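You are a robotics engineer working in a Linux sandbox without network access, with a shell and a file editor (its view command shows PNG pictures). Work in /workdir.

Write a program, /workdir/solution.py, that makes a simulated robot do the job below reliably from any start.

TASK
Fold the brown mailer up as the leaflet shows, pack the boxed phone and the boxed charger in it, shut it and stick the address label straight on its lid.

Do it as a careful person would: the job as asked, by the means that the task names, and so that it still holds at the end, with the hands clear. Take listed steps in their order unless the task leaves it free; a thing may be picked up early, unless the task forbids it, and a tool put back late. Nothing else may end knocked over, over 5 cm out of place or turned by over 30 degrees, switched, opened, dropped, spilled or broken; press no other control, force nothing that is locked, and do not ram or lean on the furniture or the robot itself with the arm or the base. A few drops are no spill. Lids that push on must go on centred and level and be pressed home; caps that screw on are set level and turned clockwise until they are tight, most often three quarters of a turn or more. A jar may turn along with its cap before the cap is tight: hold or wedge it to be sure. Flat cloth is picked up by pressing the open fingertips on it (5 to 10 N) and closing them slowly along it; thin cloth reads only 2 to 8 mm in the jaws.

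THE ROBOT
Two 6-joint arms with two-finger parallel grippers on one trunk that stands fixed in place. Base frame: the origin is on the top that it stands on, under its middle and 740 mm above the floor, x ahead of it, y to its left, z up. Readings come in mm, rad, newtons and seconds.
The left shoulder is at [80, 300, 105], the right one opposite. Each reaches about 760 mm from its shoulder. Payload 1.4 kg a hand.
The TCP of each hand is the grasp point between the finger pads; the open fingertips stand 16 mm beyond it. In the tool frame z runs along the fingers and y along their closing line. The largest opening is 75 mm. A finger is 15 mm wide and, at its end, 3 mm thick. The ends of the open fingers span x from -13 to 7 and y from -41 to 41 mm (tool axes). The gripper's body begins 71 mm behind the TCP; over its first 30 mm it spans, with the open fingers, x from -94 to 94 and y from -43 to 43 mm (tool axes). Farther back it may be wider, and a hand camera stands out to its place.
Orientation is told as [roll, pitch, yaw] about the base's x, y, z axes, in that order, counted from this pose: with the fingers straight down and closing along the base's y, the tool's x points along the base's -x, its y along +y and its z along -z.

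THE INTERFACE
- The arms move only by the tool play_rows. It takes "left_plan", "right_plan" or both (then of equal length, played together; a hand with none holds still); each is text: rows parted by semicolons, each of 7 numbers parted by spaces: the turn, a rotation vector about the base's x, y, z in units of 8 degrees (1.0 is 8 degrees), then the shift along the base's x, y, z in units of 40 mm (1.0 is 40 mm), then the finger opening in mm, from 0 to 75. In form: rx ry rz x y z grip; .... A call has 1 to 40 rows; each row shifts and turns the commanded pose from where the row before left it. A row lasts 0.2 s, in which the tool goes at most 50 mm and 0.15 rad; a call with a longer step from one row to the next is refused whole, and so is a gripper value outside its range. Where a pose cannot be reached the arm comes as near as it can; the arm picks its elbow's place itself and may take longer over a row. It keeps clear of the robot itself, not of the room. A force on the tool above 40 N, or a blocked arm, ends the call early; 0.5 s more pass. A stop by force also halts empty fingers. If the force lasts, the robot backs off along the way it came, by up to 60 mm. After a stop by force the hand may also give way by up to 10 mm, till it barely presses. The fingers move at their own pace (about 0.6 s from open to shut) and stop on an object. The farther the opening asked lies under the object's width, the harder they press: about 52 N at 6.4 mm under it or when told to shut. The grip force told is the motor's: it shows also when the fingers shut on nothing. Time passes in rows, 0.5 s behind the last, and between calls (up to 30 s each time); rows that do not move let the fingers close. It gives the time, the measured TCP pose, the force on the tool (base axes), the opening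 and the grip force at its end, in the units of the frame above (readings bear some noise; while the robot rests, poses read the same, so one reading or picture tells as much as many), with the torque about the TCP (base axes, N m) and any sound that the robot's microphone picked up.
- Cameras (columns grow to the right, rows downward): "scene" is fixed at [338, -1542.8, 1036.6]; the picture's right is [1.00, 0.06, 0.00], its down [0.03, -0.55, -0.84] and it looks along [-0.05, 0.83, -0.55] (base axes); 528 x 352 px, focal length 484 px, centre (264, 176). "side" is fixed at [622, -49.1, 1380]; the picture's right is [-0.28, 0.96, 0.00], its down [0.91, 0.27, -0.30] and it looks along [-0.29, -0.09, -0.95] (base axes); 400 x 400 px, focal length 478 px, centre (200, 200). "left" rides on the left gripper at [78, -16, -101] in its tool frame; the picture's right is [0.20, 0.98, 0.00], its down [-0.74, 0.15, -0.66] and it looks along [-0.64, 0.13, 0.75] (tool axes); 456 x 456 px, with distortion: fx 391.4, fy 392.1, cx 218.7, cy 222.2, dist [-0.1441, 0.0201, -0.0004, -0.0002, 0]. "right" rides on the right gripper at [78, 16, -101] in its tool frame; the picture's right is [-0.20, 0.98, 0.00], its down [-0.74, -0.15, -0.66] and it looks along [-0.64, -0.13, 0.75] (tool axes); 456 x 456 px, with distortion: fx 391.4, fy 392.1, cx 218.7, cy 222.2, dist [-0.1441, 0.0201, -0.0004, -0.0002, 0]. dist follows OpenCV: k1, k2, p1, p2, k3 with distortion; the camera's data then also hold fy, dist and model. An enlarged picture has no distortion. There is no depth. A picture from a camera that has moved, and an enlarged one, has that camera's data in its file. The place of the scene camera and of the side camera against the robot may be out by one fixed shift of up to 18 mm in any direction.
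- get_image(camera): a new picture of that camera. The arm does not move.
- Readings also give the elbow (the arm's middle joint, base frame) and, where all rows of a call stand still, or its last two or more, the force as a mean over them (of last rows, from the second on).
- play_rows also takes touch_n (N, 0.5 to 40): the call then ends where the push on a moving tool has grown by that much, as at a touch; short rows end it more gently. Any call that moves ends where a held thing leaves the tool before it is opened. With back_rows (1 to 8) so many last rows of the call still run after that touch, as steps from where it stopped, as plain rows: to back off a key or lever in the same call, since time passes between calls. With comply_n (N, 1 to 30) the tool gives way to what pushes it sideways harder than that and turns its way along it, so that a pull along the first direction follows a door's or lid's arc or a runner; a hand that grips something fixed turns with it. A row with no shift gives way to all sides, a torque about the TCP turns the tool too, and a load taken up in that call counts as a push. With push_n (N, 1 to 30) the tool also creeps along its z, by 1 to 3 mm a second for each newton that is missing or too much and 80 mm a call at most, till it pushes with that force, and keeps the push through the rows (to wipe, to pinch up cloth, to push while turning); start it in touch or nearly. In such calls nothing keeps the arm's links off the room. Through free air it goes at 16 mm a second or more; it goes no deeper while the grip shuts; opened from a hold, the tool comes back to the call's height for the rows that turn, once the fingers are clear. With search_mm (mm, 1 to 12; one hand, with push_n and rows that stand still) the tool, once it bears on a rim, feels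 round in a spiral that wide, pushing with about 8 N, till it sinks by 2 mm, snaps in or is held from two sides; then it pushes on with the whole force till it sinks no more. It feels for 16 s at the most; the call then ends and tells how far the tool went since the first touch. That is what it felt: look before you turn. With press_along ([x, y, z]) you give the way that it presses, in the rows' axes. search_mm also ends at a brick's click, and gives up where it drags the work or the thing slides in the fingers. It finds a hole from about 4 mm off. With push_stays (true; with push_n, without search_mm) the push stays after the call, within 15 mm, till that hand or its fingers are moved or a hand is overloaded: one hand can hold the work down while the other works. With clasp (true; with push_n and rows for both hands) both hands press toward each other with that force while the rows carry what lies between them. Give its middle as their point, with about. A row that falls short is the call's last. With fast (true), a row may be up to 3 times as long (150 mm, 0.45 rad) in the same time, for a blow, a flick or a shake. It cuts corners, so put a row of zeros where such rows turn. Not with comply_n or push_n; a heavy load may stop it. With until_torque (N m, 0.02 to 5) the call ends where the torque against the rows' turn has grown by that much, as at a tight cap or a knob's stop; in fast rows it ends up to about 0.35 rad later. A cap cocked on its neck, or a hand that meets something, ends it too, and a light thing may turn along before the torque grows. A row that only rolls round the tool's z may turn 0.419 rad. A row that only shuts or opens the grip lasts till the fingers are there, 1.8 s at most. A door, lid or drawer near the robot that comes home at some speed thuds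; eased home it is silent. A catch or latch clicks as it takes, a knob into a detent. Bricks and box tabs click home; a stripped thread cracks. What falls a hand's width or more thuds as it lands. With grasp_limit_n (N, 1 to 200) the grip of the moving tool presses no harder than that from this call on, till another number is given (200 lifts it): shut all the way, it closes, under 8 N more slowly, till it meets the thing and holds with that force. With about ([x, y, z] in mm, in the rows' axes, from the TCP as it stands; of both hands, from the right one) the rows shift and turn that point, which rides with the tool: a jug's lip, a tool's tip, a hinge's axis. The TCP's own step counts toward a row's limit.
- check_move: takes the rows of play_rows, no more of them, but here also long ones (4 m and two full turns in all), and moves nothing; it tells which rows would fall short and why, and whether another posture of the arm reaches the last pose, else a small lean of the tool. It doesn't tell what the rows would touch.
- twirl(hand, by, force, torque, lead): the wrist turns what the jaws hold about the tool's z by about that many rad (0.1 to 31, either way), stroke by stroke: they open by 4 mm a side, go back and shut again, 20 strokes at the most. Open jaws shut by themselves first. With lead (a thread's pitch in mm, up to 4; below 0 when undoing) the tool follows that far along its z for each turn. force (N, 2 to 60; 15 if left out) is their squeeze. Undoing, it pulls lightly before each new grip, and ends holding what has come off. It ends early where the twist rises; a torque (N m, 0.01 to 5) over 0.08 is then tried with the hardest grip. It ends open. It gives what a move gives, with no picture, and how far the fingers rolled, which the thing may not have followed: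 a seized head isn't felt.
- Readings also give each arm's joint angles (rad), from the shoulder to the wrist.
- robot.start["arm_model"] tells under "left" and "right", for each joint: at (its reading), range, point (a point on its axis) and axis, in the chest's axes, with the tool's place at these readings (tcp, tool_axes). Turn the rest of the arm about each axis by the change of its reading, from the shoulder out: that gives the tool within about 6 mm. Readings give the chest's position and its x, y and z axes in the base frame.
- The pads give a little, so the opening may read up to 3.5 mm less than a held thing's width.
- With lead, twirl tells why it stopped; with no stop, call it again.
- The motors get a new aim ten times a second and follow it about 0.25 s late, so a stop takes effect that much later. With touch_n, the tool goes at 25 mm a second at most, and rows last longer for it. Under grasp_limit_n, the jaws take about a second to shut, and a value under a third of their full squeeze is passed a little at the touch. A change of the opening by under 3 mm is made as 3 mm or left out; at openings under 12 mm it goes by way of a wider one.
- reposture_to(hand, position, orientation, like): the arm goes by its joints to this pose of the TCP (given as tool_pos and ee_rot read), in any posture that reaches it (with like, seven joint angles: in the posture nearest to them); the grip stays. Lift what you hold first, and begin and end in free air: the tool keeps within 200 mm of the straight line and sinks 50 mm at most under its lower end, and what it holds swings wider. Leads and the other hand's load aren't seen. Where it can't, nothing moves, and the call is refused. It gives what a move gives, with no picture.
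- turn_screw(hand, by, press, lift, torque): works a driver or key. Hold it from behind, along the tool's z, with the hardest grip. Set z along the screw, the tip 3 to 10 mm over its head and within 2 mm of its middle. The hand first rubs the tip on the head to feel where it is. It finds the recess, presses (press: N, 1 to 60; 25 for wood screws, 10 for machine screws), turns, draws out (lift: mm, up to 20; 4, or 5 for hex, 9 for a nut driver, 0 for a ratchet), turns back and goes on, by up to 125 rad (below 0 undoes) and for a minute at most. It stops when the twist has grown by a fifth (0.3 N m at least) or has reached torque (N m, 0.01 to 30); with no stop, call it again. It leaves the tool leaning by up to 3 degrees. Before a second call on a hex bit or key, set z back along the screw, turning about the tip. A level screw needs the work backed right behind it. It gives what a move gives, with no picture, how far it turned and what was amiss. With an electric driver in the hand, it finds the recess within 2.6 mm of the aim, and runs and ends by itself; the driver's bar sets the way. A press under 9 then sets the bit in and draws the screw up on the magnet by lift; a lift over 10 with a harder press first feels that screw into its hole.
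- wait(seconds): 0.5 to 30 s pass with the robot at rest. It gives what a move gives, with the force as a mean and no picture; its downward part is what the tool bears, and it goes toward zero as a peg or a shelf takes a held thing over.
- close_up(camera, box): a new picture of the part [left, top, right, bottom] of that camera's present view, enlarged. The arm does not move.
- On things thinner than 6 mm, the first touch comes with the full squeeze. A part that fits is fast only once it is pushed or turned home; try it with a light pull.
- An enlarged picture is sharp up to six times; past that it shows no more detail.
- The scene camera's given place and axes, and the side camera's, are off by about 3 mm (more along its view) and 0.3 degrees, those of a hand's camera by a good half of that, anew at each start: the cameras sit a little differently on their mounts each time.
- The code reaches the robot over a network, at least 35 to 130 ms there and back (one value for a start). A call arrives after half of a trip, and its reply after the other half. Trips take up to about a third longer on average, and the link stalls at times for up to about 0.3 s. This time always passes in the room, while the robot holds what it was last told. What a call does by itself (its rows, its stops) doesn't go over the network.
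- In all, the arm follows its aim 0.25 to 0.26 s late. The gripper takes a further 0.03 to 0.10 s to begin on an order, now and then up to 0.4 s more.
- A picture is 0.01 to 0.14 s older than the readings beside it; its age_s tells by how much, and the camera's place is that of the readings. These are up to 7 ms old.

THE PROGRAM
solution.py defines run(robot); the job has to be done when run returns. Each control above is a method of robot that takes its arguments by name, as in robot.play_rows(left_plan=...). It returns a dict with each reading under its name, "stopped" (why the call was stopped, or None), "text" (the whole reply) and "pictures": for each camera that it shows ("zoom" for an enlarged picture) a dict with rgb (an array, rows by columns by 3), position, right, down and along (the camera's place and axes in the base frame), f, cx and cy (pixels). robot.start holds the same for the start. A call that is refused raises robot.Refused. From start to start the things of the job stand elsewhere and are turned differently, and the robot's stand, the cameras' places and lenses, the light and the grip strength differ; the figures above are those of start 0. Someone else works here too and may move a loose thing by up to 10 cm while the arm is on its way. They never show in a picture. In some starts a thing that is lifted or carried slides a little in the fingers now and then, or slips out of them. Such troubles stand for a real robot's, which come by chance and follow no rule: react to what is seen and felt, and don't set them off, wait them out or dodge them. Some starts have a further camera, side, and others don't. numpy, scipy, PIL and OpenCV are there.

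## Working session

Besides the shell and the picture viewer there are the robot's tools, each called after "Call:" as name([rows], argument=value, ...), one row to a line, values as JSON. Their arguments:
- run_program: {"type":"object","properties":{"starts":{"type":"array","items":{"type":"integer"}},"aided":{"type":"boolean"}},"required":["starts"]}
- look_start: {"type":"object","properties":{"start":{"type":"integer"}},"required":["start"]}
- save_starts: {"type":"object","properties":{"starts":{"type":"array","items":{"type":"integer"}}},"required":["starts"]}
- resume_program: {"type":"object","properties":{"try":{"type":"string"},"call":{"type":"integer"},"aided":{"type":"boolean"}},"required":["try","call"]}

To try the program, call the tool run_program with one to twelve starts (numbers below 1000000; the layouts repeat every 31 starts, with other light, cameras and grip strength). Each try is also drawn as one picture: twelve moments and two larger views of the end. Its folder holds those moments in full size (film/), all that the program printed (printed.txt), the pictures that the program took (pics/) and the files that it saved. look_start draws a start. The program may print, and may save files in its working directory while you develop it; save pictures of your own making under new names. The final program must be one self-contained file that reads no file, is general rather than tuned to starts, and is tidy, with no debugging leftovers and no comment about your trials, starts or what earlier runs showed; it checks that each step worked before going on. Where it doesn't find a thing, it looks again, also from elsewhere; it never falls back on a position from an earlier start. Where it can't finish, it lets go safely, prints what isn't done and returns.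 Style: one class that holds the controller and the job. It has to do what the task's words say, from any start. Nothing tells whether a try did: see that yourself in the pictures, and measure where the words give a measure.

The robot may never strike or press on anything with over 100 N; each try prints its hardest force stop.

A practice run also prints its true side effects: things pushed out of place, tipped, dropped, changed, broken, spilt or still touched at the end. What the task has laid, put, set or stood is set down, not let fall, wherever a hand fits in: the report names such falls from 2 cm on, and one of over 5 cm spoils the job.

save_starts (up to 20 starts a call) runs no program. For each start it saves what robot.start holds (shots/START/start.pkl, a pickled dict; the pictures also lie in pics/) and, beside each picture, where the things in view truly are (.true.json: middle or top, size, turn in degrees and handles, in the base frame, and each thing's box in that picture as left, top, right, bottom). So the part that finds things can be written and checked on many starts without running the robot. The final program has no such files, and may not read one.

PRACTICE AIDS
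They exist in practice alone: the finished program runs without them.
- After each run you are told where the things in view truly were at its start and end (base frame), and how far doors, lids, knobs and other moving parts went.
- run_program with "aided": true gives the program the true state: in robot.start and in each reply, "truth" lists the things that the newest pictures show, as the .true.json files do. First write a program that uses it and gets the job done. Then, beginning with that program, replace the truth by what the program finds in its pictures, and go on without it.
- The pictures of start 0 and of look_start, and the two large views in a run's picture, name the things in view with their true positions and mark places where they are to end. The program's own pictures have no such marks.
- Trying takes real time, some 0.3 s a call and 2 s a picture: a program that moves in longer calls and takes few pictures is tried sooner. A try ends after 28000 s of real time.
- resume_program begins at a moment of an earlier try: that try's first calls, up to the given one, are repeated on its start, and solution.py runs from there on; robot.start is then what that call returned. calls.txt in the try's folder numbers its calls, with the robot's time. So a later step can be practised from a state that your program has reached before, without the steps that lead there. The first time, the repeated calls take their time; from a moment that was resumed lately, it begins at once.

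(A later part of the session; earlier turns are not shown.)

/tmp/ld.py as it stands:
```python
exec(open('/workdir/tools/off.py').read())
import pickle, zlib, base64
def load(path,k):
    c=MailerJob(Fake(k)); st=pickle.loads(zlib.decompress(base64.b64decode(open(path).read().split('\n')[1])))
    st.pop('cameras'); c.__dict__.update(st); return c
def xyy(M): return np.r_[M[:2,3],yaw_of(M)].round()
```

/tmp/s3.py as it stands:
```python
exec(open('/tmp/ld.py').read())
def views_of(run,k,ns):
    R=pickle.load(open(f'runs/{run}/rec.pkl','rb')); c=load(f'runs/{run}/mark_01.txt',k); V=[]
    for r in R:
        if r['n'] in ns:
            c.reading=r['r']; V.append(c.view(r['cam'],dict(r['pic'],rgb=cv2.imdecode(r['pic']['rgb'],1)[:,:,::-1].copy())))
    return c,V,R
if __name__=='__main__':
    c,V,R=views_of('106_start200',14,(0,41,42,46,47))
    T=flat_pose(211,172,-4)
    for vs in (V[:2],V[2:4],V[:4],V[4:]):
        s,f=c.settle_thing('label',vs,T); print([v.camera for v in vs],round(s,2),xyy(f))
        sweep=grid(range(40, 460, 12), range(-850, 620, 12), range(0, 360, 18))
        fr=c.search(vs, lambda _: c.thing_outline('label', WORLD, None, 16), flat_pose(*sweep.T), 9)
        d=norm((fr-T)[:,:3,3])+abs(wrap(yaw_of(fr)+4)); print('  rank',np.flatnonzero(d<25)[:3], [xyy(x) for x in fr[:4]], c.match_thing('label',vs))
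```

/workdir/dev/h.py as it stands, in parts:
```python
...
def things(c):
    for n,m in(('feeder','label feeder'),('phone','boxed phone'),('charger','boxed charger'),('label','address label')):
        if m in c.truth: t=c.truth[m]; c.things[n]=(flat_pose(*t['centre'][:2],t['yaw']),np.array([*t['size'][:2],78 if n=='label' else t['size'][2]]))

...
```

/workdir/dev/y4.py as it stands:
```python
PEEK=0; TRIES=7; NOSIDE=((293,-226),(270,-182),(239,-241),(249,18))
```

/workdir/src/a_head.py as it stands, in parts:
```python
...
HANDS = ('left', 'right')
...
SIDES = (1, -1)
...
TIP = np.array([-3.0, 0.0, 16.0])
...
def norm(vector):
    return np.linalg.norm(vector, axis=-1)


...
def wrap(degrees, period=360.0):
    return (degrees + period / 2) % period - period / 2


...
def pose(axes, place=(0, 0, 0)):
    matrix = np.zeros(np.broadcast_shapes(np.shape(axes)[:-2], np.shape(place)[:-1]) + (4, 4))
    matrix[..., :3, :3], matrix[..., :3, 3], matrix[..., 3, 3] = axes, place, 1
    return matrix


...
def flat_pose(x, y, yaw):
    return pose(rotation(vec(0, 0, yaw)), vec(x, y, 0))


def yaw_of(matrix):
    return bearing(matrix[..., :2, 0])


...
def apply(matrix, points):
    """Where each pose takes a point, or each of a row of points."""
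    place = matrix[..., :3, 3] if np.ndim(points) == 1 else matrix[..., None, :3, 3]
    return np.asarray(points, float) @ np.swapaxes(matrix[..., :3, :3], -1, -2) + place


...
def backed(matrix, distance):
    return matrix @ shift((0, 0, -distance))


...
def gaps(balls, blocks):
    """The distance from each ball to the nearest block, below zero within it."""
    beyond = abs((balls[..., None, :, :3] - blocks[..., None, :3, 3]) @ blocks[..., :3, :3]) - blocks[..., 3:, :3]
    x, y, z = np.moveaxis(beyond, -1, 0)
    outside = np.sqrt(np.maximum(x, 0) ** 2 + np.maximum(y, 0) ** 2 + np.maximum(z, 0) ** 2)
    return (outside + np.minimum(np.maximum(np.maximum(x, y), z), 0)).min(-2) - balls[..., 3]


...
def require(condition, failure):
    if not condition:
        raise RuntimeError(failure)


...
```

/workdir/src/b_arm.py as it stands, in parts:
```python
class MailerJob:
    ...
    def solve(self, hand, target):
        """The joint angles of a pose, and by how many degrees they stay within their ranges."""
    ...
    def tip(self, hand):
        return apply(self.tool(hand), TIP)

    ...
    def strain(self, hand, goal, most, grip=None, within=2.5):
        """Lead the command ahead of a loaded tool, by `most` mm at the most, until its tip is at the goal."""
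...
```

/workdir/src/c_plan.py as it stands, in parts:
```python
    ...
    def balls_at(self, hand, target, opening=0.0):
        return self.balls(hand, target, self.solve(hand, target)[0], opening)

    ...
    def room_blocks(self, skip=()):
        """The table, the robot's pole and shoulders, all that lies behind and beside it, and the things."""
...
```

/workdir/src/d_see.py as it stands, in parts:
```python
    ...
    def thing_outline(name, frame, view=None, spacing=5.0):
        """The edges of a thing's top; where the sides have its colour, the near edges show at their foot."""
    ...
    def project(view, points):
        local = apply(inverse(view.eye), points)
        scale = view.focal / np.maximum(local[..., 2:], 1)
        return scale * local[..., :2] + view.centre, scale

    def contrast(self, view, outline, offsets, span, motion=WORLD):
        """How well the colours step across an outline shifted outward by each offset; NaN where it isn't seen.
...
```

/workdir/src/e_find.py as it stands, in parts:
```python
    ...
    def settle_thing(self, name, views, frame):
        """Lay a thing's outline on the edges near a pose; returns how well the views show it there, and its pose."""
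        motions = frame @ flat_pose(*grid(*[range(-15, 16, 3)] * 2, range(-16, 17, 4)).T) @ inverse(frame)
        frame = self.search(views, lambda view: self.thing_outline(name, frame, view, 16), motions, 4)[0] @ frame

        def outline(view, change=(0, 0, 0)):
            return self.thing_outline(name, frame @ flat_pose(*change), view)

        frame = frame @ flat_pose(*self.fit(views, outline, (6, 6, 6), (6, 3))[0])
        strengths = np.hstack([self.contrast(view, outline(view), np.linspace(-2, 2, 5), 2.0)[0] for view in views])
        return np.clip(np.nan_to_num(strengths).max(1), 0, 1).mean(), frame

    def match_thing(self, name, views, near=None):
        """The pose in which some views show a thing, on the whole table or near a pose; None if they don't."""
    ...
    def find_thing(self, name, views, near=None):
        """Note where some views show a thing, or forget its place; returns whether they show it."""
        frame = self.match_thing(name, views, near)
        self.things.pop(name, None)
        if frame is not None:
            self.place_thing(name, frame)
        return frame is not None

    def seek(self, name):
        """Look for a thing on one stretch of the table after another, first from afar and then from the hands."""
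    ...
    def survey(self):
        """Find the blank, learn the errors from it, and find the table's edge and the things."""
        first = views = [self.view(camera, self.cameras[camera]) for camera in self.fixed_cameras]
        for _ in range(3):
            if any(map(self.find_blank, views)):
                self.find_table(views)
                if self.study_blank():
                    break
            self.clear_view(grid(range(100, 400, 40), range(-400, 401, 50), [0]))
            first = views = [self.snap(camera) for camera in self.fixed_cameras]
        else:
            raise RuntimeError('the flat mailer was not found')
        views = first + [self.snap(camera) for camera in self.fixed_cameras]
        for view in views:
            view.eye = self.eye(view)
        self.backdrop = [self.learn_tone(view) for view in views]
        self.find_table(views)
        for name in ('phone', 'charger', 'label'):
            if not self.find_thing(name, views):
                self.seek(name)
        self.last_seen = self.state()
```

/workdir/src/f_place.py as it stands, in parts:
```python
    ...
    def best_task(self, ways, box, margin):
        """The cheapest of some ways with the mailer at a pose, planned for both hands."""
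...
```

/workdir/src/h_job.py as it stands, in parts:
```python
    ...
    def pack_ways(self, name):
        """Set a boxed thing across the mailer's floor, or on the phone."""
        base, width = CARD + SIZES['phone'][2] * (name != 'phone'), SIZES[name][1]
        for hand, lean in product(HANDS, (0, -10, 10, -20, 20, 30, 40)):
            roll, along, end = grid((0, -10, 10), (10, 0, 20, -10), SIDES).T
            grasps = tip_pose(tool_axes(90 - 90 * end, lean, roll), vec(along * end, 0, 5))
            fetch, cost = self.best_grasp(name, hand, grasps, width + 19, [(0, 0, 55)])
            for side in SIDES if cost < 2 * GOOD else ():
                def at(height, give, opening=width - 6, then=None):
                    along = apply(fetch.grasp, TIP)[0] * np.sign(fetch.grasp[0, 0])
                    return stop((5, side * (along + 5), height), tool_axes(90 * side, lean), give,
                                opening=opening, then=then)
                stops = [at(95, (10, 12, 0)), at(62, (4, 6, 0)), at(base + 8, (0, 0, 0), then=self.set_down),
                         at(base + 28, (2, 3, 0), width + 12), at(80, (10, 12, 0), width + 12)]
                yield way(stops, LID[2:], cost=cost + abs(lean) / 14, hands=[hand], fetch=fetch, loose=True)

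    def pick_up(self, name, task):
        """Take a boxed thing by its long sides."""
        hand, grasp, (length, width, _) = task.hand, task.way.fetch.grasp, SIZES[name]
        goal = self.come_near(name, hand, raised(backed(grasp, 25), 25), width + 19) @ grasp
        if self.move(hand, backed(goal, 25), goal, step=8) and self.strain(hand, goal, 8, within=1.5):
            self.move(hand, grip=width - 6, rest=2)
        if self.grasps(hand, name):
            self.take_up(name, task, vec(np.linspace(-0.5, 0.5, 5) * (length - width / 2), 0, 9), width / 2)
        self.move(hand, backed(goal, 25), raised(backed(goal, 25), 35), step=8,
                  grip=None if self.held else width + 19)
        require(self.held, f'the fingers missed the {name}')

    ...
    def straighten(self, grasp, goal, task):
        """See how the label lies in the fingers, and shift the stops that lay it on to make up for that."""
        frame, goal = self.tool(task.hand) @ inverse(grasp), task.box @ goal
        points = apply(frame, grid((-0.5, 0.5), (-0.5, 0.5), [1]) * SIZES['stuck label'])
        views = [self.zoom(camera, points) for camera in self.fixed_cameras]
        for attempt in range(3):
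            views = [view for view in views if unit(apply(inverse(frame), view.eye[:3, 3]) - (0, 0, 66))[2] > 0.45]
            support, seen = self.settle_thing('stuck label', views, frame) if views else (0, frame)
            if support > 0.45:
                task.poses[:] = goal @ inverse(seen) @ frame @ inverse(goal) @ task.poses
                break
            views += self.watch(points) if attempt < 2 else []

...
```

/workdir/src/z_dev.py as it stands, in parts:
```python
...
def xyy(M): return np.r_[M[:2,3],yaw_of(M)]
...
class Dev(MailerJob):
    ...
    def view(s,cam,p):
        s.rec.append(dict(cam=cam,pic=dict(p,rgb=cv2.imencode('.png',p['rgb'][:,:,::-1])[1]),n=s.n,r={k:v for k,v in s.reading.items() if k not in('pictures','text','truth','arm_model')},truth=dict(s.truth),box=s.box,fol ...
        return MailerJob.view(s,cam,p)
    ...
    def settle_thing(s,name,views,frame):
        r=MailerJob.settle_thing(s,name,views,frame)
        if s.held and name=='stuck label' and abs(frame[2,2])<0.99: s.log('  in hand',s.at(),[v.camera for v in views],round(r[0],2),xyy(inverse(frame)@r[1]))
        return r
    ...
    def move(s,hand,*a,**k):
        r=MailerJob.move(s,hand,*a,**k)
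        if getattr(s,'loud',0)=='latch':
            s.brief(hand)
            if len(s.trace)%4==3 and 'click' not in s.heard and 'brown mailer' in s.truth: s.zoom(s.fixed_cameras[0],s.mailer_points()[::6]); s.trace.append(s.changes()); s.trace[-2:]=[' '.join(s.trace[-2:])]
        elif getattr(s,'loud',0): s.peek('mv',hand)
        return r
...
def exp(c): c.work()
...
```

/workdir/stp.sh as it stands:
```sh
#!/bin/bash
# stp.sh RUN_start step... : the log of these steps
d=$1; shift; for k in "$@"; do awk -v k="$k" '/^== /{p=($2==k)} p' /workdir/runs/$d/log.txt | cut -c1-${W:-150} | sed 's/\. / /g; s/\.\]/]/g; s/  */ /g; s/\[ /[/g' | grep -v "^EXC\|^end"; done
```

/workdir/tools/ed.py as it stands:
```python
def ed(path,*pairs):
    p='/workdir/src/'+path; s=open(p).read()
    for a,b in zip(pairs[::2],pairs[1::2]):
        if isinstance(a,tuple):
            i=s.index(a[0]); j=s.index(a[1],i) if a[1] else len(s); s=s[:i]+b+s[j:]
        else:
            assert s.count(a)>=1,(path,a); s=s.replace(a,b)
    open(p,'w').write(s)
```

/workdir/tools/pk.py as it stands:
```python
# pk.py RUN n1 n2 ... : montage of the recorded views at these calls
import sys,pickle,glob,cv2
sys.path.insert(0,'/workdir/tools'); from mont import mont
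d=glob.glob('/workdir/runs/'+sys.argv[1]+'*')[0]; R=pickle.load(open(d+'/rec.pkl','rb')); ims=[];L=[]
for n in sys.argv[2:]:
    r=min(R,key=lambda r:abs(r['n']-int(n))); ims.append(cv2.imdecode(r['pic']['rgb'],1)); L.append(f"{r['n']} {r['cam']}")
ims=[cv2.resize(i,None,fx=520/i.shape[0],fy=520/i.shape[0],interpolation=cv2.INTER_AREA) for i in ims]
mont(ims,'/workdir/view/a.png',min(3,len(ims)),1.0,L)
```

```bash
cd /workdir; W=170 ./stp.sh 114_start314 14 15 | head -24; cat src/c_plan.py; python3 - <<'E'
import pickle
R=pickle.load(open('runs/114_start313/rec.pkl','rb'))
print([(r['n'],r['cam']) for r in R if r['n']<70])
E
```

```text
== 14 pack the phone #432 973s
#432 973s carry l[66 25 36] to [339 34 -32]
 T#444 1012s [338 30 -33] 
 at #448 1018s True [0.1 -0.2 -0 
#452 1026s do r cost 0.7/0.7
 T#462 1044s [338 30 -33] 
== 15 pack the charger #463 1047s
 at #469 1055s True [-0.5 0.8 -0.1
 >> #470 1058s left hand out of reach: row 6 (row 6: the arm would meet the other arm; short by 7.0 mm and 0.0 rad)
 SETBACK #471 1060s RuntimeError('the fingers missed the charger') attempt:1918>pack:1793>pick_up:1781>require:327
 T#473 1060s [338 30 -33] 
 at #477 1065s True [-0.2 -0.1 0.1
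 >> #478 1068s left hand out of reach: row 8 (row 8: the arm would meet the other arm; short by 6.0 mm and 0.0 rad)
 SETBACK #479 1070s RuntimeError('the fingers missed the charger') attempt:1918>pack:1793>pick_up:1781>require:327
 T#481 1070s [338 30 -33] 
 at #485 1074s True [0.3 -0.3 0.1
 >> #486 1077s left hand out of reach: row 8 (row 8: the arm would meet the other arm; short by 4.0 mm and 0.0 rad)
 SETBACK #487 1079s RuntimeError('the fingers missed the charger') attempt:1918>pack:1793>pick_up:1781>require:327
 T#489 1079s [338 30 -33] 
 at #493 1082s True [1.1 -0 -0.1
 >> #494 1085s left hand out of reach: row 8 (row 8: the arm would meet the other arm; short by 5.0 mm and 0.0 rad)
 SETBACK #495 1088s RuntimeError('the fingers missed the charger') attempt:1918>pack:1793>pick_up:1781>require:327
 T#497 1088s [338 30 -33] 
 at #502 1092s True [1.4 0 0.5

    # ---------------------------------------------------------------- keeping clear

    def balls(self, hand, target, joints, opening, loaded=True):
        """The hand, what it holds and its arm as balls; the first four are the ends of the fingers."""
        arm, load = self.arms[hand], self.held.load if loaded and hand not in self.free_hands() else []
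        parts = np.vstack([np.repeat(FINGER, 2, 0), PALM, vec(*HAND_CAMERA) * [1, -OUTWARD[hand], 1, 1], *load])
        finger = np.r_[np.tile(SIDES, len(FINGER)), np.zeros(len(parts) - 2 * len(FINGER))]
        parts[finger < 0, 1] *= -1
        spread = np.multiply.outer(opening, finger / 2)[..., None] * target[..., None, :3, 1]
        lift, bend, pitch = np.moveaxis(np.exp(-1j * np.cumsum((joints - arm.at)[..., 1:4, None], -2)), -2, 0)
        shoulder, elbow, knuckle, wrist = arm.plane
        upper, fore = (elbow - shoulder) * lift, (knuckle - elbow) * bend
        spots = shoulder + np.concatenate([upper * np.linspace(0.5, 1, 3),
                                           upper + fore * np.linspace(0.06 + 0.2j, 1, 6),
                                           upper + fore + (wrist - knuckle + vec(0, 62)) * pitch], -1)
        level = spots.real * np.exp(1j * arm.sense[0] * joints[..., :1])
        centres = np.concatenate([apply(target, parts[:, :3]) + spread,
                                  arm.foot + vec(level.real, level.imag, spots.imag)], -2)
        return vec(*np.moveaxis(centres, -1, 0), np.r_[parts[:, 3], np.full(spots.shape[-1], 40.0)])

    def balls_at(self, hand, target, opening=0.0):
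        return self.balls(hand, target, self.solve(hand, target)[0], opening)

    def balls_now(self, hand, loaded=True):
        return self.balls(hand, self.tool(hand), self.joints(hand), self.opening(hand), loaded)

    def room_blocks(self, skip=()):
        """The table, the robot's pole and shoulders, all that lies behind and beside it, and the things."""
        blocks = [block(WORLD, (-500, -1500, -60), (min(self.edge, 900), 1500, 0)),
                  block(WORLD, (-50, -50, 0), (50, 50, 900)), block(WORLD, (-500, -1500, 0), (-60, 1500, 500)),
                  *[block(shift(self.arms[hand].foot), (-42, -42, 0), (42, 42, 145)) for hand in HANDS],
                  block(WORLD, (-500, self.wall - 8, -300), (1500, 1500, 900))]
        if self.last_seen is None:
            return blocks + [block(WORLD, (170, -1500, 0), (900, 1500, SIZES['feeder'][2]))]
        sizes = {name: np.add(size, np.multiply((20, 20, 12), name == 'label')) for name, size in SIZES.items()}
        return blocks + [block(frame, sizes[name] * (-0.5, -0.5, 0), sizes[name] * (0.5, 0.5, 1))
                         for name, frame in self.things.items() if name not in skip]

    def surroundings(self, box=None, folds=None, skip=()):
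        """The room's blocks and the mailer's panels, as they are or as they will be."""
        box, blocks = self.box if box is None else box, self.room_blocks(skip)
        for name, panel in panel_poses({**self.folds, **(folds or {})}).items():
            if name not in skip and box is not None:
                low, high = np.min(PANELS[name][3], 0), np.max(PANELS[name][3], 0) - (25 * (name[0] == 'wing'), 0)
                blocks.append(block(box @ panel, (*low, 0), (*high, CARD)))
        return np.stack(np.broadcast_arrays(*blocks, WORLD if box is None else box)[:-1], -3)

    def trouble(self, hand, target, blocks, opening=0.0, other=None, margin=5.0):
        """Zero where the arm reaches a pose with room to spare, and the greater the less it does."""
        joints, room = self.solve(hand, target)
        balls = self.balls(hand, target, joints, opening)
        trouble = short_of(room, margin) ** 2 + (short_of(gaps(balls[..., 4:, :], blocks), margin) ** 2).sum(-1) / 4
        return trouble if other is None else trouble + short_of(apart(balls, other), margin + 4) ** 2 / 4

    def route(self, hand, first, last, blocks, opening, wary):
        """Poses through free air from one pose to another, along which every joint turns evenly; None if none.

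        A boxed thing in the hand is kept over the table where that can be done.
        """
        weight, (low, high) = np.degrees(vec(7, 7, 6, 4, 3.5, 2)), self.limits(hand)
        ends, other = np.clip(self.solve(hand, np.array([first, last]))[0], low, high), self.balls_now(OTHER[hand])

        def steps(a, b, size):
            return np.linspace(a, b, int(norm((b - a) * weight) / size) + 2)[1:]

        def clearance(joints):
            tools = self.forward(hand, joints)
            balls, inset = self.balls(hand, tools, joints, opening), np.maximum(5, self.edge - 30 - tools[:, 0, 3])
            return np.min([gaps(balls, blocks).min(-1), apart(balls, other) + 8, 6 * self.unfolded(joints),
                           *[inset] * bool(self.holds_box() and hand == self.held.hand)], 0)

        def free(a, b, margin):
            joints = steps(a, b, 18)
            near_ends = (end_gaps - 2 + 0.1 * norm((joints[:, None] - ends) * weight)).min(1)
            return (clearance(joints) >= np.minimum(margin, near_ends)).all()

        def sample():
            lifted = shift(vec(*self.random.normal(0, 60, 2), self.random.uniform(0, 220))) @ between(
                first, last, np.clip(self.random.uniform(-0.3, 1.3), 0, 1))
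            spread = self.random.normal(0, self.random.choice([0.1, 0.3, 0.6]), 6)
            return np.clip(self.solve(hand, lifted)[0] + spread, low + 0.07, high - 0.07)

        def search(margin, tries):
            if free(*ends, margin):
                return list(ends)
            trees = [[[end]] for end in ends]
            for _ in range(tries):
                joints, reached = sample(), []
                for tree in trees:
                    way = tree[norm((np.array([way[-1] for way in tree]) - joints) * weight).argmin()]
                    for end in (joints, steps(way[-1], joints, 90)[0]):
                        if free(way[-1], end, margin):
                            tree.append(way + [end])
                            reached += [tree[-1]] * (end is joints)
                            break
                if len(reached) == 2:
                    return shorten(reached[0] + reached[1][-2::-1], margin)
            return None

        def shorten(way, margin):
            for _ in range(4):
                way = way[:1] + [q for a, b in zip(way, way[1:]) for q in steps(a, b, 90)]
                short, k = way[:1], 0
                while k < len(way) - 1:
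                    k = next(n for n in range(len(way) - 1, k, -1) if n == k + 1 or free(way[k], way[n], margin))
                    short.append(way[k])
                way = short[::-1]
            return way

        end_gaps = clearance(ends)
        way = wary and search(45, 300) or search(24, 150) or search(12, 300) or search(4, 400)
        return way and [*self.forward(hand, np.vstack([steps(a, b, 42) for a, b in zip(way, way[1:])]))[:-1], last]

    def travel(self, hand, goal, grip=None, blocks=None):
        """Move a hand through free air as near to a goal as it reaches, and make up for what the arm falls short."""
        (joints, room), (low, high) = self.solve(hand, goal), self.limits(hand)
        if room < 1:
            goal = self.forward(hand, np.clip(joints, low + 0.03, high - 0.03))
        blocks = self.surroundings() if blocks is None else blocks
        grip = self.grip[hand] if grip is None else grip
        for attempt in range(3):
            self.anchor(hand)
            path = self.route(hand, self.aim[hand], goal, blocks, grip, attempt > 0)
            require(path, f'the {hand} arm finds no free way')
            if self.move(hand, *path, grip=grip, step=45):
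                self.anchor(hand)
                return norm(self.tip(hand) - apply(goal, TIP)) < 2.5 or self.move(hand, goal)
        raise RuntimeError(f'the {hand} arm was stopped on its way')
[(0, 'scene'), (3, 'scene'), (5, 'left'), (8, 'left'), (10, 'left'), (12, 'left'), (14, 'left'), (16, 'left'), (18, 'left'), (20, 'left'), (22, 'right'), (25, 'right'), (28, 'right'), (30, 'right'), (32, 'right'), (35, 'right'), (38, 'right'), (40, 'right'), (42, 'scene'), (43, 'scene'), (44, 'scene'), (48, 'scene'), (51, 'scene'), (53, 'right'), (56, 'left'), (58, 'right'), (61, 'right'), (63, 'left'), (66, 'right'), (69, 'scene')]
```

```bash
cd /workdir; sed -i 's/520/400/g; s/min(3,len/min(4,len/' tools/pk.py; python3 tools/pk.py 114_start313 0 42 48 51 56 63 58 66
```

```text
(no output)
```

View /workdir/view/a.png

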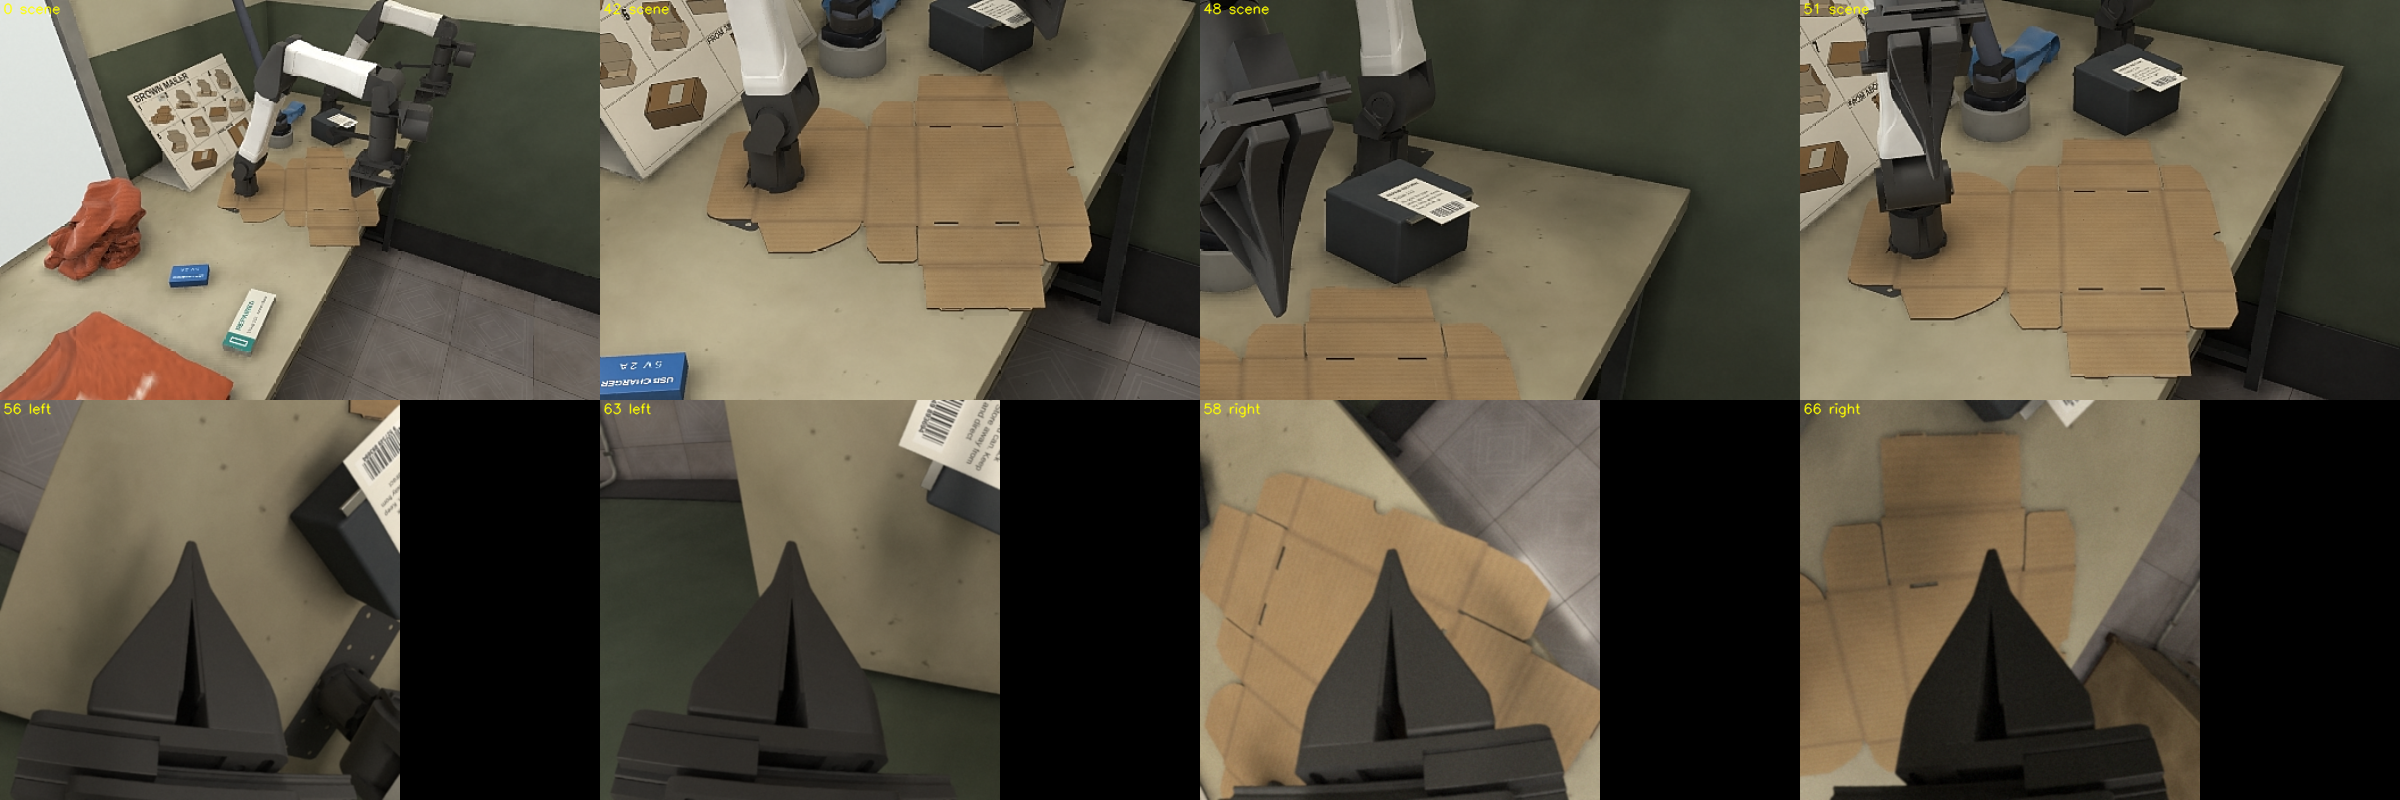

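```bash
cd /workdir; cat > /tmp/t5.py <<'E'
exec(open('/tmp/s3.py').read().split("if __name__")[0])
c,V,R=views_of('114_start313',3,(0,43,44,48,51,53,56,58,61,63,66))
T=flat_pose(192,113,-20)
ims=[]
for vs in (V[:2],V[3:4],V[4:5],V[2:5],V[2:]):
    s,f=c.settle_thing('label',vs,T); print([v.camera for v in vs],round(s,2),xyy(f), c.match_thing('label',vs) is not None)
    st=np.hstack([c.contrast(v,c.thing_outline('label',f,v),np.linspace(-2,2,5),2.0)[0] for v in vs])
    m=np.where(np.isfinite(st).any(1),np.nan_to_num(st,nan=-9).max(1),np.nan)
    print(''.join('?' if np.isnan(x) else str(int(np.clip(x,0,0.99)*10)) for x in m))
for v in V[3:5]:
    im=np.uint8(np.clip(np.nan_to_num(np.exp(v.colour),nan=255),0,255))[:,:,::-1].copy()
    for p in c.project(v,c.thing_outline('label',T,v).points)[0]: cv2.circle(im,tuple(np.int32(p)),2,(0,0,255),-1)
    ims.append(im)
cv2.imwrite('view/a.png',np.hstack(ims))
E
python3 /tmp/t5.py
```

```text
['scene', 'scene'] 0.58 [195. 114. -21.] False
999999999999?58????????????????99999999999999999995228997766665444451????????????????????????7888999999999999999999999
['scene'] 0.61 [193. 116. -21.] False
999999999999??????????????????9999999999999999999995599988878888777620???????????????????????9899999999999999999999999
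['scene'] 0.61 [193. 116. -21.] False
9999999999990????????????????999999999999999999999935999888888887776300???????????????????????889999999999999999999999
['scene', 'scene', 'scene'] 0.62 [193. 116. -21.] False
9999999999990????????????????999999999999999999999956999888788887776400??????????????????????9899999999999999999999999
['scene', 'scene', 'scene', 'right', 'left', 'right', 'right', 'left', 'right'] 0.66 [192. 115. -21.] False
999999999999?????????????????9999999999999999999999999998888888887767555555??????????????????9999999999999999999999999
```

View /workdir/view/a.png

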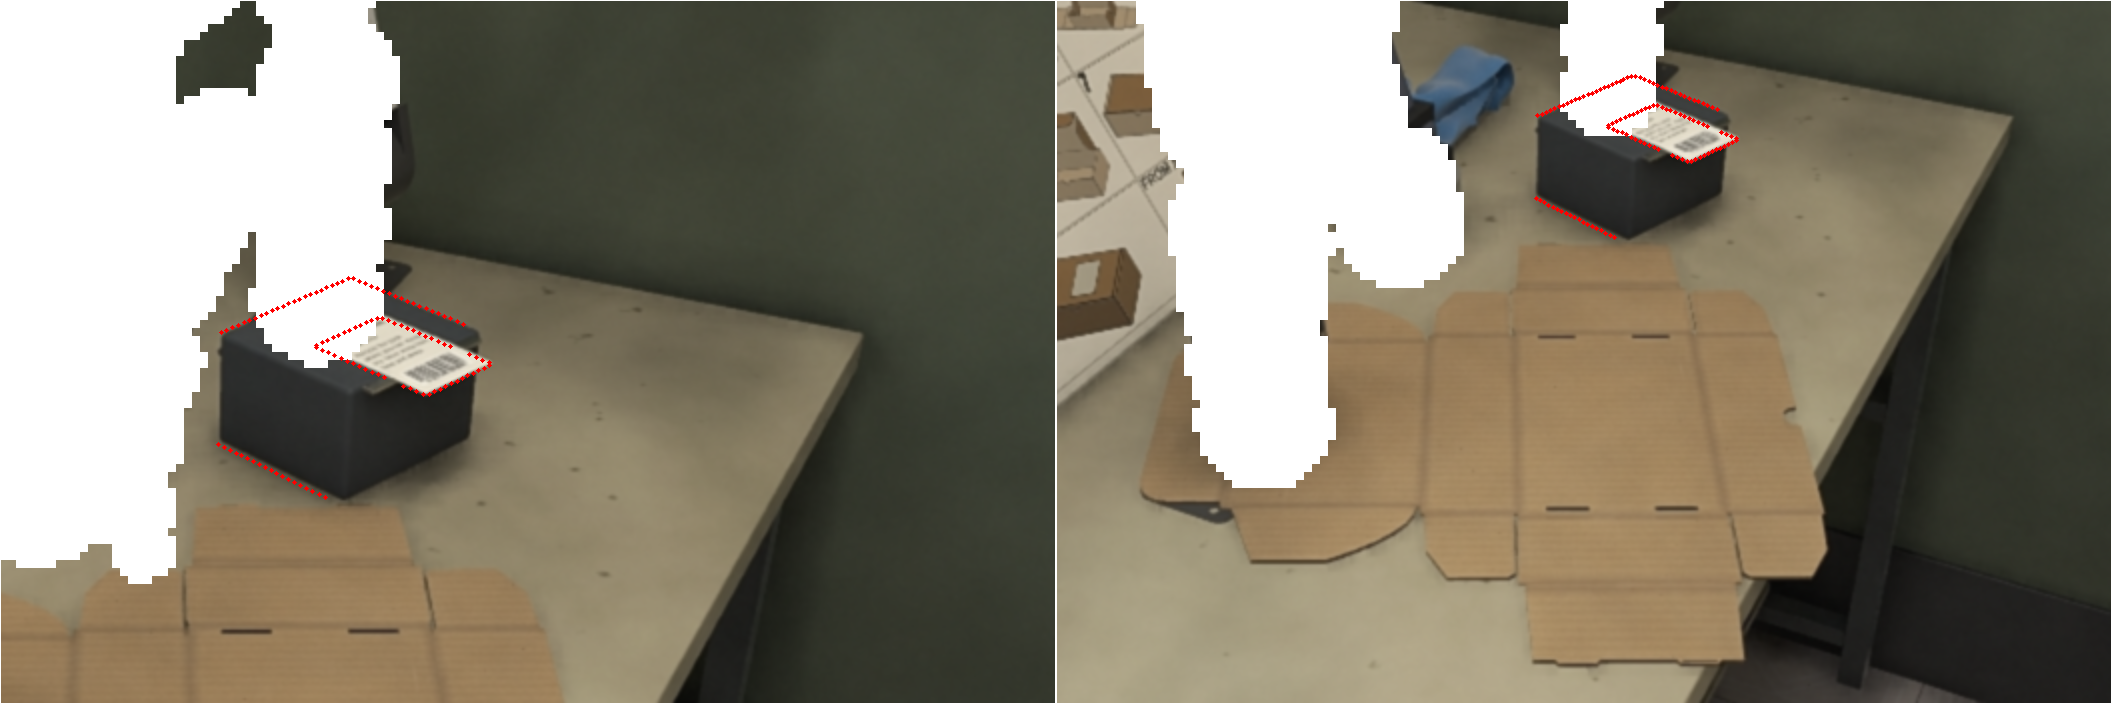

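```bash
cd /workdir; sed -n 20,39p src/a_head.py; grep -h "out of reach" runs/10[69]_*/log.txt runs/114_*/log.txt | sed 's/.*row [0-9]*: //; s/;.*//' | sort | uniq -c; cat > /tmp/t6.py <<'E'
exec(open('/tmp/ld.py').read())
c=load('runs/114_start314/mark_15.txt',4)
print([c.arms[h].foot for h in HANDS], xyy(c.things['charger']))
W=list(c.pack_ways('charger'))
for w in W:
    h=w.hands[0]; t=c.best_task([w],c.box,5); G=c.things['charger']@w.fetch.grasp
    B=c.balls_at(h,G,65); blocks=np.array(c.room_blocks(['charger']))
    print(h,round(w.cost,1),round(t.cost,1),'z',G[:3,2].round(2).tolist(),'x',G[:3,0].round(2).tolist(),'gaps',[round(gaps(B[4:],b[None]).min()) for b in blocks[1:5]], 'room',round(float(c.solve(h,G)[1])), B[4:][gaps(B[4:],blocks[4:5]).argmin()].round())
E
python3 /tmp/t6.py; python3 tools/pk.py 114_start314 469 473; sed -n '/^def block/,/^def stop/p' src/a_head.py
```

```text
from scipy.spatial.transform import Rotation

HANDS = ('left', 'right')
OTHER = {'left': 'right', 'right': 'left'}
OUTWARD = {'left': 1, 'right': -1}
SIDES = (1, -1)
JOINTS = [0, 1, 3, 4, 5, 6]
TOOL_DOWN = np.diag([-1.0, 1.0, -1.0])
WORLD = np.eye(4)
TIP = np.array([-3.0, 0.0, 16.0])
SAG_PER_NM = np.array([0.0, 0.1, 0.13, 0.42, 0.55, 0.0])
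BASE_LEAN = np.array([0.0, -0.85, 0.0, 4.2, 0.0, 2.4])
# How far the joints' zeros, and the turn and place of an arm's base or of a camera, may be from what the robot tells.
DOUBTS = {'joints': (0.3, 0.4, 0.6, 2.3, 1.2, 2.3), 'base': (0.1, 0.1, 0.01, 1.2, 1.2, 1.2),
          'hand camera': (0.2, 0.2, 0.2, 1.7, 1.7, 1.7), 'fixed camera': (0.3, 0.3, 0.3, 12, 12, 12)}
GIVE_PER_N = 0.3
# Costs of a way to do a step: one that is taken without a search for a better place, and one that is never taken.
GOOD, HOPELESS = 7.0, 40.0

# The hand as balls (x, y, z, radius) in the tool's frame: one shut finger, from its tip back, and the rest.
      5 joint 4 at its end (1 is at the shoulder)
      5 the arm can't take that pose from this posture
      1 the arm is stretched
     23 the arm would meet the other arm
      3 the arm would meet the robot's body
[array([ 59.9, 299.9,   0. ]), array([  59.9, -300.1,    0. ])] [ 153. -250.   94.]
left 3.7 3.8 z [-0.14, -0.5, -0.85] x [-0.05, 0.86, -0.5] gaps [30, 108, 47, 8] room 32 [ 120. -248.  104.   13.]
left 3.7 4.2 z [-0.14, -0.5, -0.85] x [-0.05, 0.86, -0.5] gaps [30, 108, 47, 8] room 32 [ 120. -248.  104.   13.]
left 3.8 3.8 z [0.04, -0.64, -0.77] x [-0.05, 0.76, -0.64] gaps [18, 98, 46, 3] room 71 [ 106. -243.  118.   12.]
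left 3.8 53.8 z [0.04, -0.64, -0.77] x [-0.05, 0.76, -0.64] gaps [18, 98, 46, 3] room 71 [ 106. -243.  118.   12.]
def block(frame, low, high):
    """An obstacle: the pose of a cuboid's middle, with its half sizes for a last row."""
    matrix = frame @ shift(np.add(low, high) / 2)
    matrix[..., 3, :3] = np.subtract(high, low) / 2
    return matrix


def gaps(balls, blocks):
    """The distance from each ball to the nearest block, below zero within it."""
    beyond = abs((balls[..., None, :, :3] - blocks[..., None, :3, 3]) @ blocks[..., :3, :3]) - blocks[..., 3:, :3]
    x, y, z = np.moveaxis(beyond, -1, 0)
    outside = np.sqrt(np.maximum(x, 0) ** 2 + np.maximum(y, 0) ** 2 + np.maximum(z, 0) ** 2)
    return (outside + np.minimum(np.maximum(np.maximum(x, y), z), 0)).min(-2) - balls[..., 3]


def apart(balls, others):
    """How far two sets of balls are from each other; the robot wants more room between the thick parts."""
    first, second = balls[..., :3], others[:, :3]
    squares = (first ** 2).sum(-1)[..., None] + (second ** 2).sum(-1) - 2 * first @ second.T
    radii = balls[..., 3:] + others[:, 3] + 8 + 10 * ((balls[..., 3:] > 15) & (others[:, 3] > 15))
    return (np.sqrt(np.maximum(squares, 0)) - radii).min((-1, -2))


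def stop(place, axes, give=(0, 0, 0), folds=None, opening=0.0, point=TIP, firm=0.0, then=None):
```

View /workdir/view/a.png

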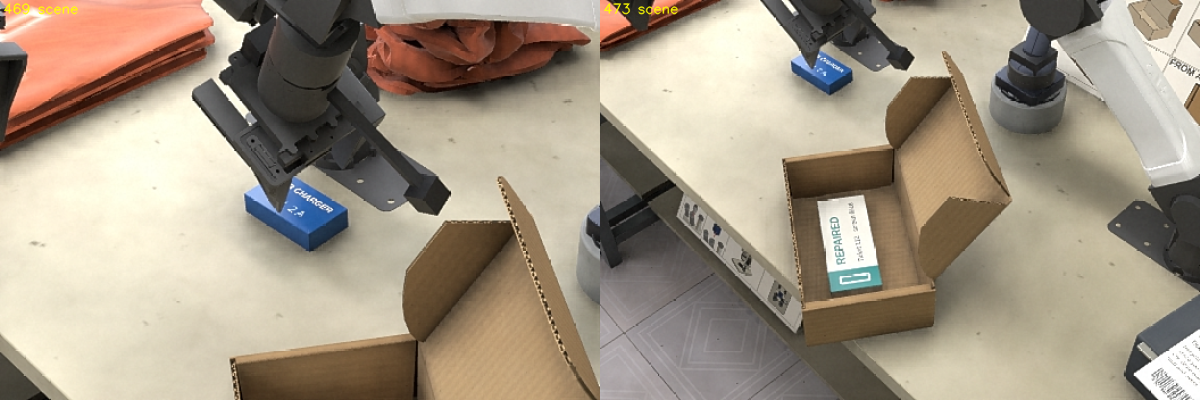

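```bash
cd /workdir; cat > /tmp/e1.py <<'E'
exec(open('/workdir/tools/ed.py').read())
ed('c_plan.py','(-42, -42, 0), (42, 42, 145))','(-47, -47, 0), (47, 47, 145))')
ed('h_job.py','(10, 0, 20, -10), SIDES).T','(10, 0, 20, -10, -20), SIDES).T',
'''        if self.move(hand, backed(goal, 25), goal, step=8) and self.strain(hand, goal, 8, within=1.5):
''','''        if self.move(hand, backed(goal, 25), goal, step=8):
            self.strain(hand, goal, 8, within=1.5)
        if norm(self.tip(hand) - apply(goal, TIP)) < 8:
''','if support > 0.45:','if support > 0.6:')
ed('e_find.py','''        return np.clip(np.nan_to_num(strengths).max(1), 0, 1).mean(), frame
''','''        weights = np.where(np.isfinite(strengths).any(1), 1, 0.3)
        return np.average(np.clip(np.nan_to_num(strengths).max(1), 0, 1), weights=weights), frame
''','''        """Lay a thing's outline on the edges near a pose; returns how well the views show it there, and its pose."""
''','''        """Lay a thing's outline on the edges near a pose; returns how well the views show it there, and its pose.

        Parts that no view covers count less against it than parts that are seen to be missing.
        """
''','''            if not self.find_thing(name, views):
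                self.seek(name)
''','''            require(self.find_thing(name, views) or self.seek(name) or self.seek(name), f'the {name} was not found')
''')
E
python3 /tmp/e1.py; ./mk.sh dev/y4.py; python3 /tmp/t6.py; python3 /tmp/t5.py | grep "^\["; cat > /tmp/t7.py <<'E'
exec(open('/tmp/s3.py').read().split("if __name__")[0])
import glob,sys
TN={'phone':'boxed phone','charger':'boxed charger','label':'address label'}
for run in sorted(glob.glob('runs/109_*')+glob.glob('runs/114_*'))[int(sys.argv[1])::2]:
    R=pickle.load(open(f'{run}/rec.pkl','rb')); c=load(f'{run}/mark_01.txt',0); n0=int(open(f'{run}/mark_01.txt').readline())
    rs=[r for r in R if r['cam']=='scene' and r['n']<=n0 and r['pic']['f']==R[0 if R[0]['cam']=='scene' else 1]['pic']['f']]
    V=[]
    for r in (rs[0],rs[-1]):
        c.reading=r['r']; V.append(c.view(r['cam'],dict(r['pic'],rgb=cv2.imdecode(r['pic']['rgb'],1)[:,:,::-1].copy())))
    out=[]
    for name in TN:
        T=rs[-1]['truth'].get(TN[name]); fits=[]
        old=c.settle_thing
        def st(*a): r=old(*a); fits.append(r); return r
        c.settle_thing=st; f=c.match_thing(name,V); del c.settle_thing
        far=[s for s,F in fits if norm(F[:2,3]-T['centre'][:2])>30 or abs(wrap(yaw_of(F)-T['yaw']+90*(name=='label'),180))>20]
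        out.append(f"{name[0]} {fits[-1][0]:.2f} wrong{max(far+[0]):.2f} "+('NONE' if f is None else f"d{norm(f[:2,3]-T['centre'][:2]):.0f}"))
    print(run[5:],' | '.join(out),flush=True)
E
python3 /tmp/t7.py 0 > /tmp/o0.txt 2>&1 & python3 /tmp/t7.py 1 > /tmp/o1.txt 2>&1; wait; cat /tmp/o0.txt /tmp/o1.txt
```

```text
[array([ 59.9, 299.9,   0. ]), array([  59.9, -300.1,    0. ])] [ 153. -250.   94.]
left 5.3 5.3 z [-0.14, -0.5, -0.85] x [-0.05, 0.86, -0.5] gaps [32, 108, 42, 3] room 39 [ 122. -259.  121.   12.]
left 5.3 5.9 z [-0.14, -0.5, -0.85] x [-0.05, 0.86, -0.5] gaps [32, 108, 42, 3] room 39 [ 122. -259.  121.   12.]
left 5.1 5.1 z [-0.13, -0.64, -0.75] x [-0.05, 0.76, -0.64] gaps [35, 106, 42, 3] room 61 [ 121. -248.  124.   12.]
left 5.1 33.4 z [-0.13, -0.64, -0.75] x [-0.05, 0.76, -0.64] gaps [35, 106, 42, 3] room 61 [ 121. -248.  124.   12.]
['scene', 'scene'] 0.76 [195. 114. -21.] True
['scene'] 0.8 [193. 116. -21.] True
['scene'] 0.79 [193. 116. -21.] True
['scene', 'scene', 'scene'] 0.8 [193. 116. -21.] True
['scene', 'scene', 'scene', 'right', 'left', 'right', 'right', 'left', 'right'] 0.83 [192. 115. -21.] True
109_start222 p 0.91 wrong0.65 d3 | c 0.99 wrong0.00 d3 | l 0.89 wrong0.34 d1
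109_start232 p 0.87 wrong0.65 d5 | c 1.00 wrong0.00 d5 | l 0.87 wrong0.35 d2
109_start234 p 0.87 wrong0.63 d4 | c 1.00 wrong0.00 d4 | l 0.94 wrong0.40 d0
109_start242 p 0.97 wrong0.57 d3 | c 0.99 wrong0.00 d5 | l 0.33 wrong0.34 NONE
109_start244 p 0.92 wrong0.59 d5 | c 0.99 wrong0.00 d7 | l 0.97 wrong0.52 d2
109_start246 p 0.82 wrong0.64 d2 | c 1.00 wrong0.00 d2 | l 1.00 wrong0.47 d2
114_start310 p 0.93 wrong0.48 d2 | c 0.94 wrong0.59 d2 | l 0.82 wrong0.43 d0
114_start312 p 0.85 wrong0.65 d1 | c 0.99 wrong0.00 d2 | l 0.75 wrong0.37 d2
114_start314 p 0.58 wrong0.54 NONE | c 0.86 wrong0.56 d4 | l 0.40 wrong0.41 NONE
114_start317 p 0.99 wrong0.66 d2 | c 1.00 wrong0.00 d4 | l 0.96 wrong0.38 d2
114_start320 p 0.94 wrong0.68 d2 | c 0.99 wrong0.00 d3 | l 0.83 wrong0.43 d5
114_start331 p 0.81 wrong0.41 d2 | c 0.90 wrong0.00 d4 | l 0.91 wrong0.38 d2
109_start231 p 0.94 wrong0.68 d1 | c 0.98 wrong0.56 d2 | l 0.79 wrong0.48 d4
109_start233 p 0.83 wrong0.63 d7 | c 0.98 wrong0.69 d8 | l 0.98 wrong0.56 d0
109_start241 p 0.92 wrong0.66 d3 | c 0.97 wrong0.00 d6 | l 0.96 wrong0.42 d1
109_start243 p 0.72 wrong0.53 d1 | c 0.89 wrong0.00 d3 | l 0.91 wrong0.37 d1
109_start245 p 0.92 wrong0.63 d2 | c 0.99 wrong0.00 d3 | l 0.99 wrong0.36 d3
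109_start247 p 0.90 wrong0.58 d2 | c 0.63 wrong0.45 NONE | l 0.87 wrong0.32 d1
114_start311 p 0.86 wrong0.64 d2 | c 0.99 wrong0.61 d4 | l 0.97 wrong0.35 d3
114_start313 p 0.93 wrong0.75 d7 | c 1.00 wrong0.59 d8 | l 0.75 wrong0.58 d7
114_start316 p 0.85 wrong0.65 d1 | c 0.89 wrong0.50 d2 | l 0.99 wrong0.46 d0
114_start318 p 0.88 wrong0.68 d4 | c 0.95 wrong0.00 d5 | l 0.88 wrong0.35 d2
114_start322 p 0.98 wrong0.75 d2 | c 1.00 wrong0.00 d3 | l 0.81 wrong0.24 d3
114_start337 p 0.89 wrong0.66 d3 | c 0.99 wrong0.00 d6 | l 0.99 wrong0.50 d2
```

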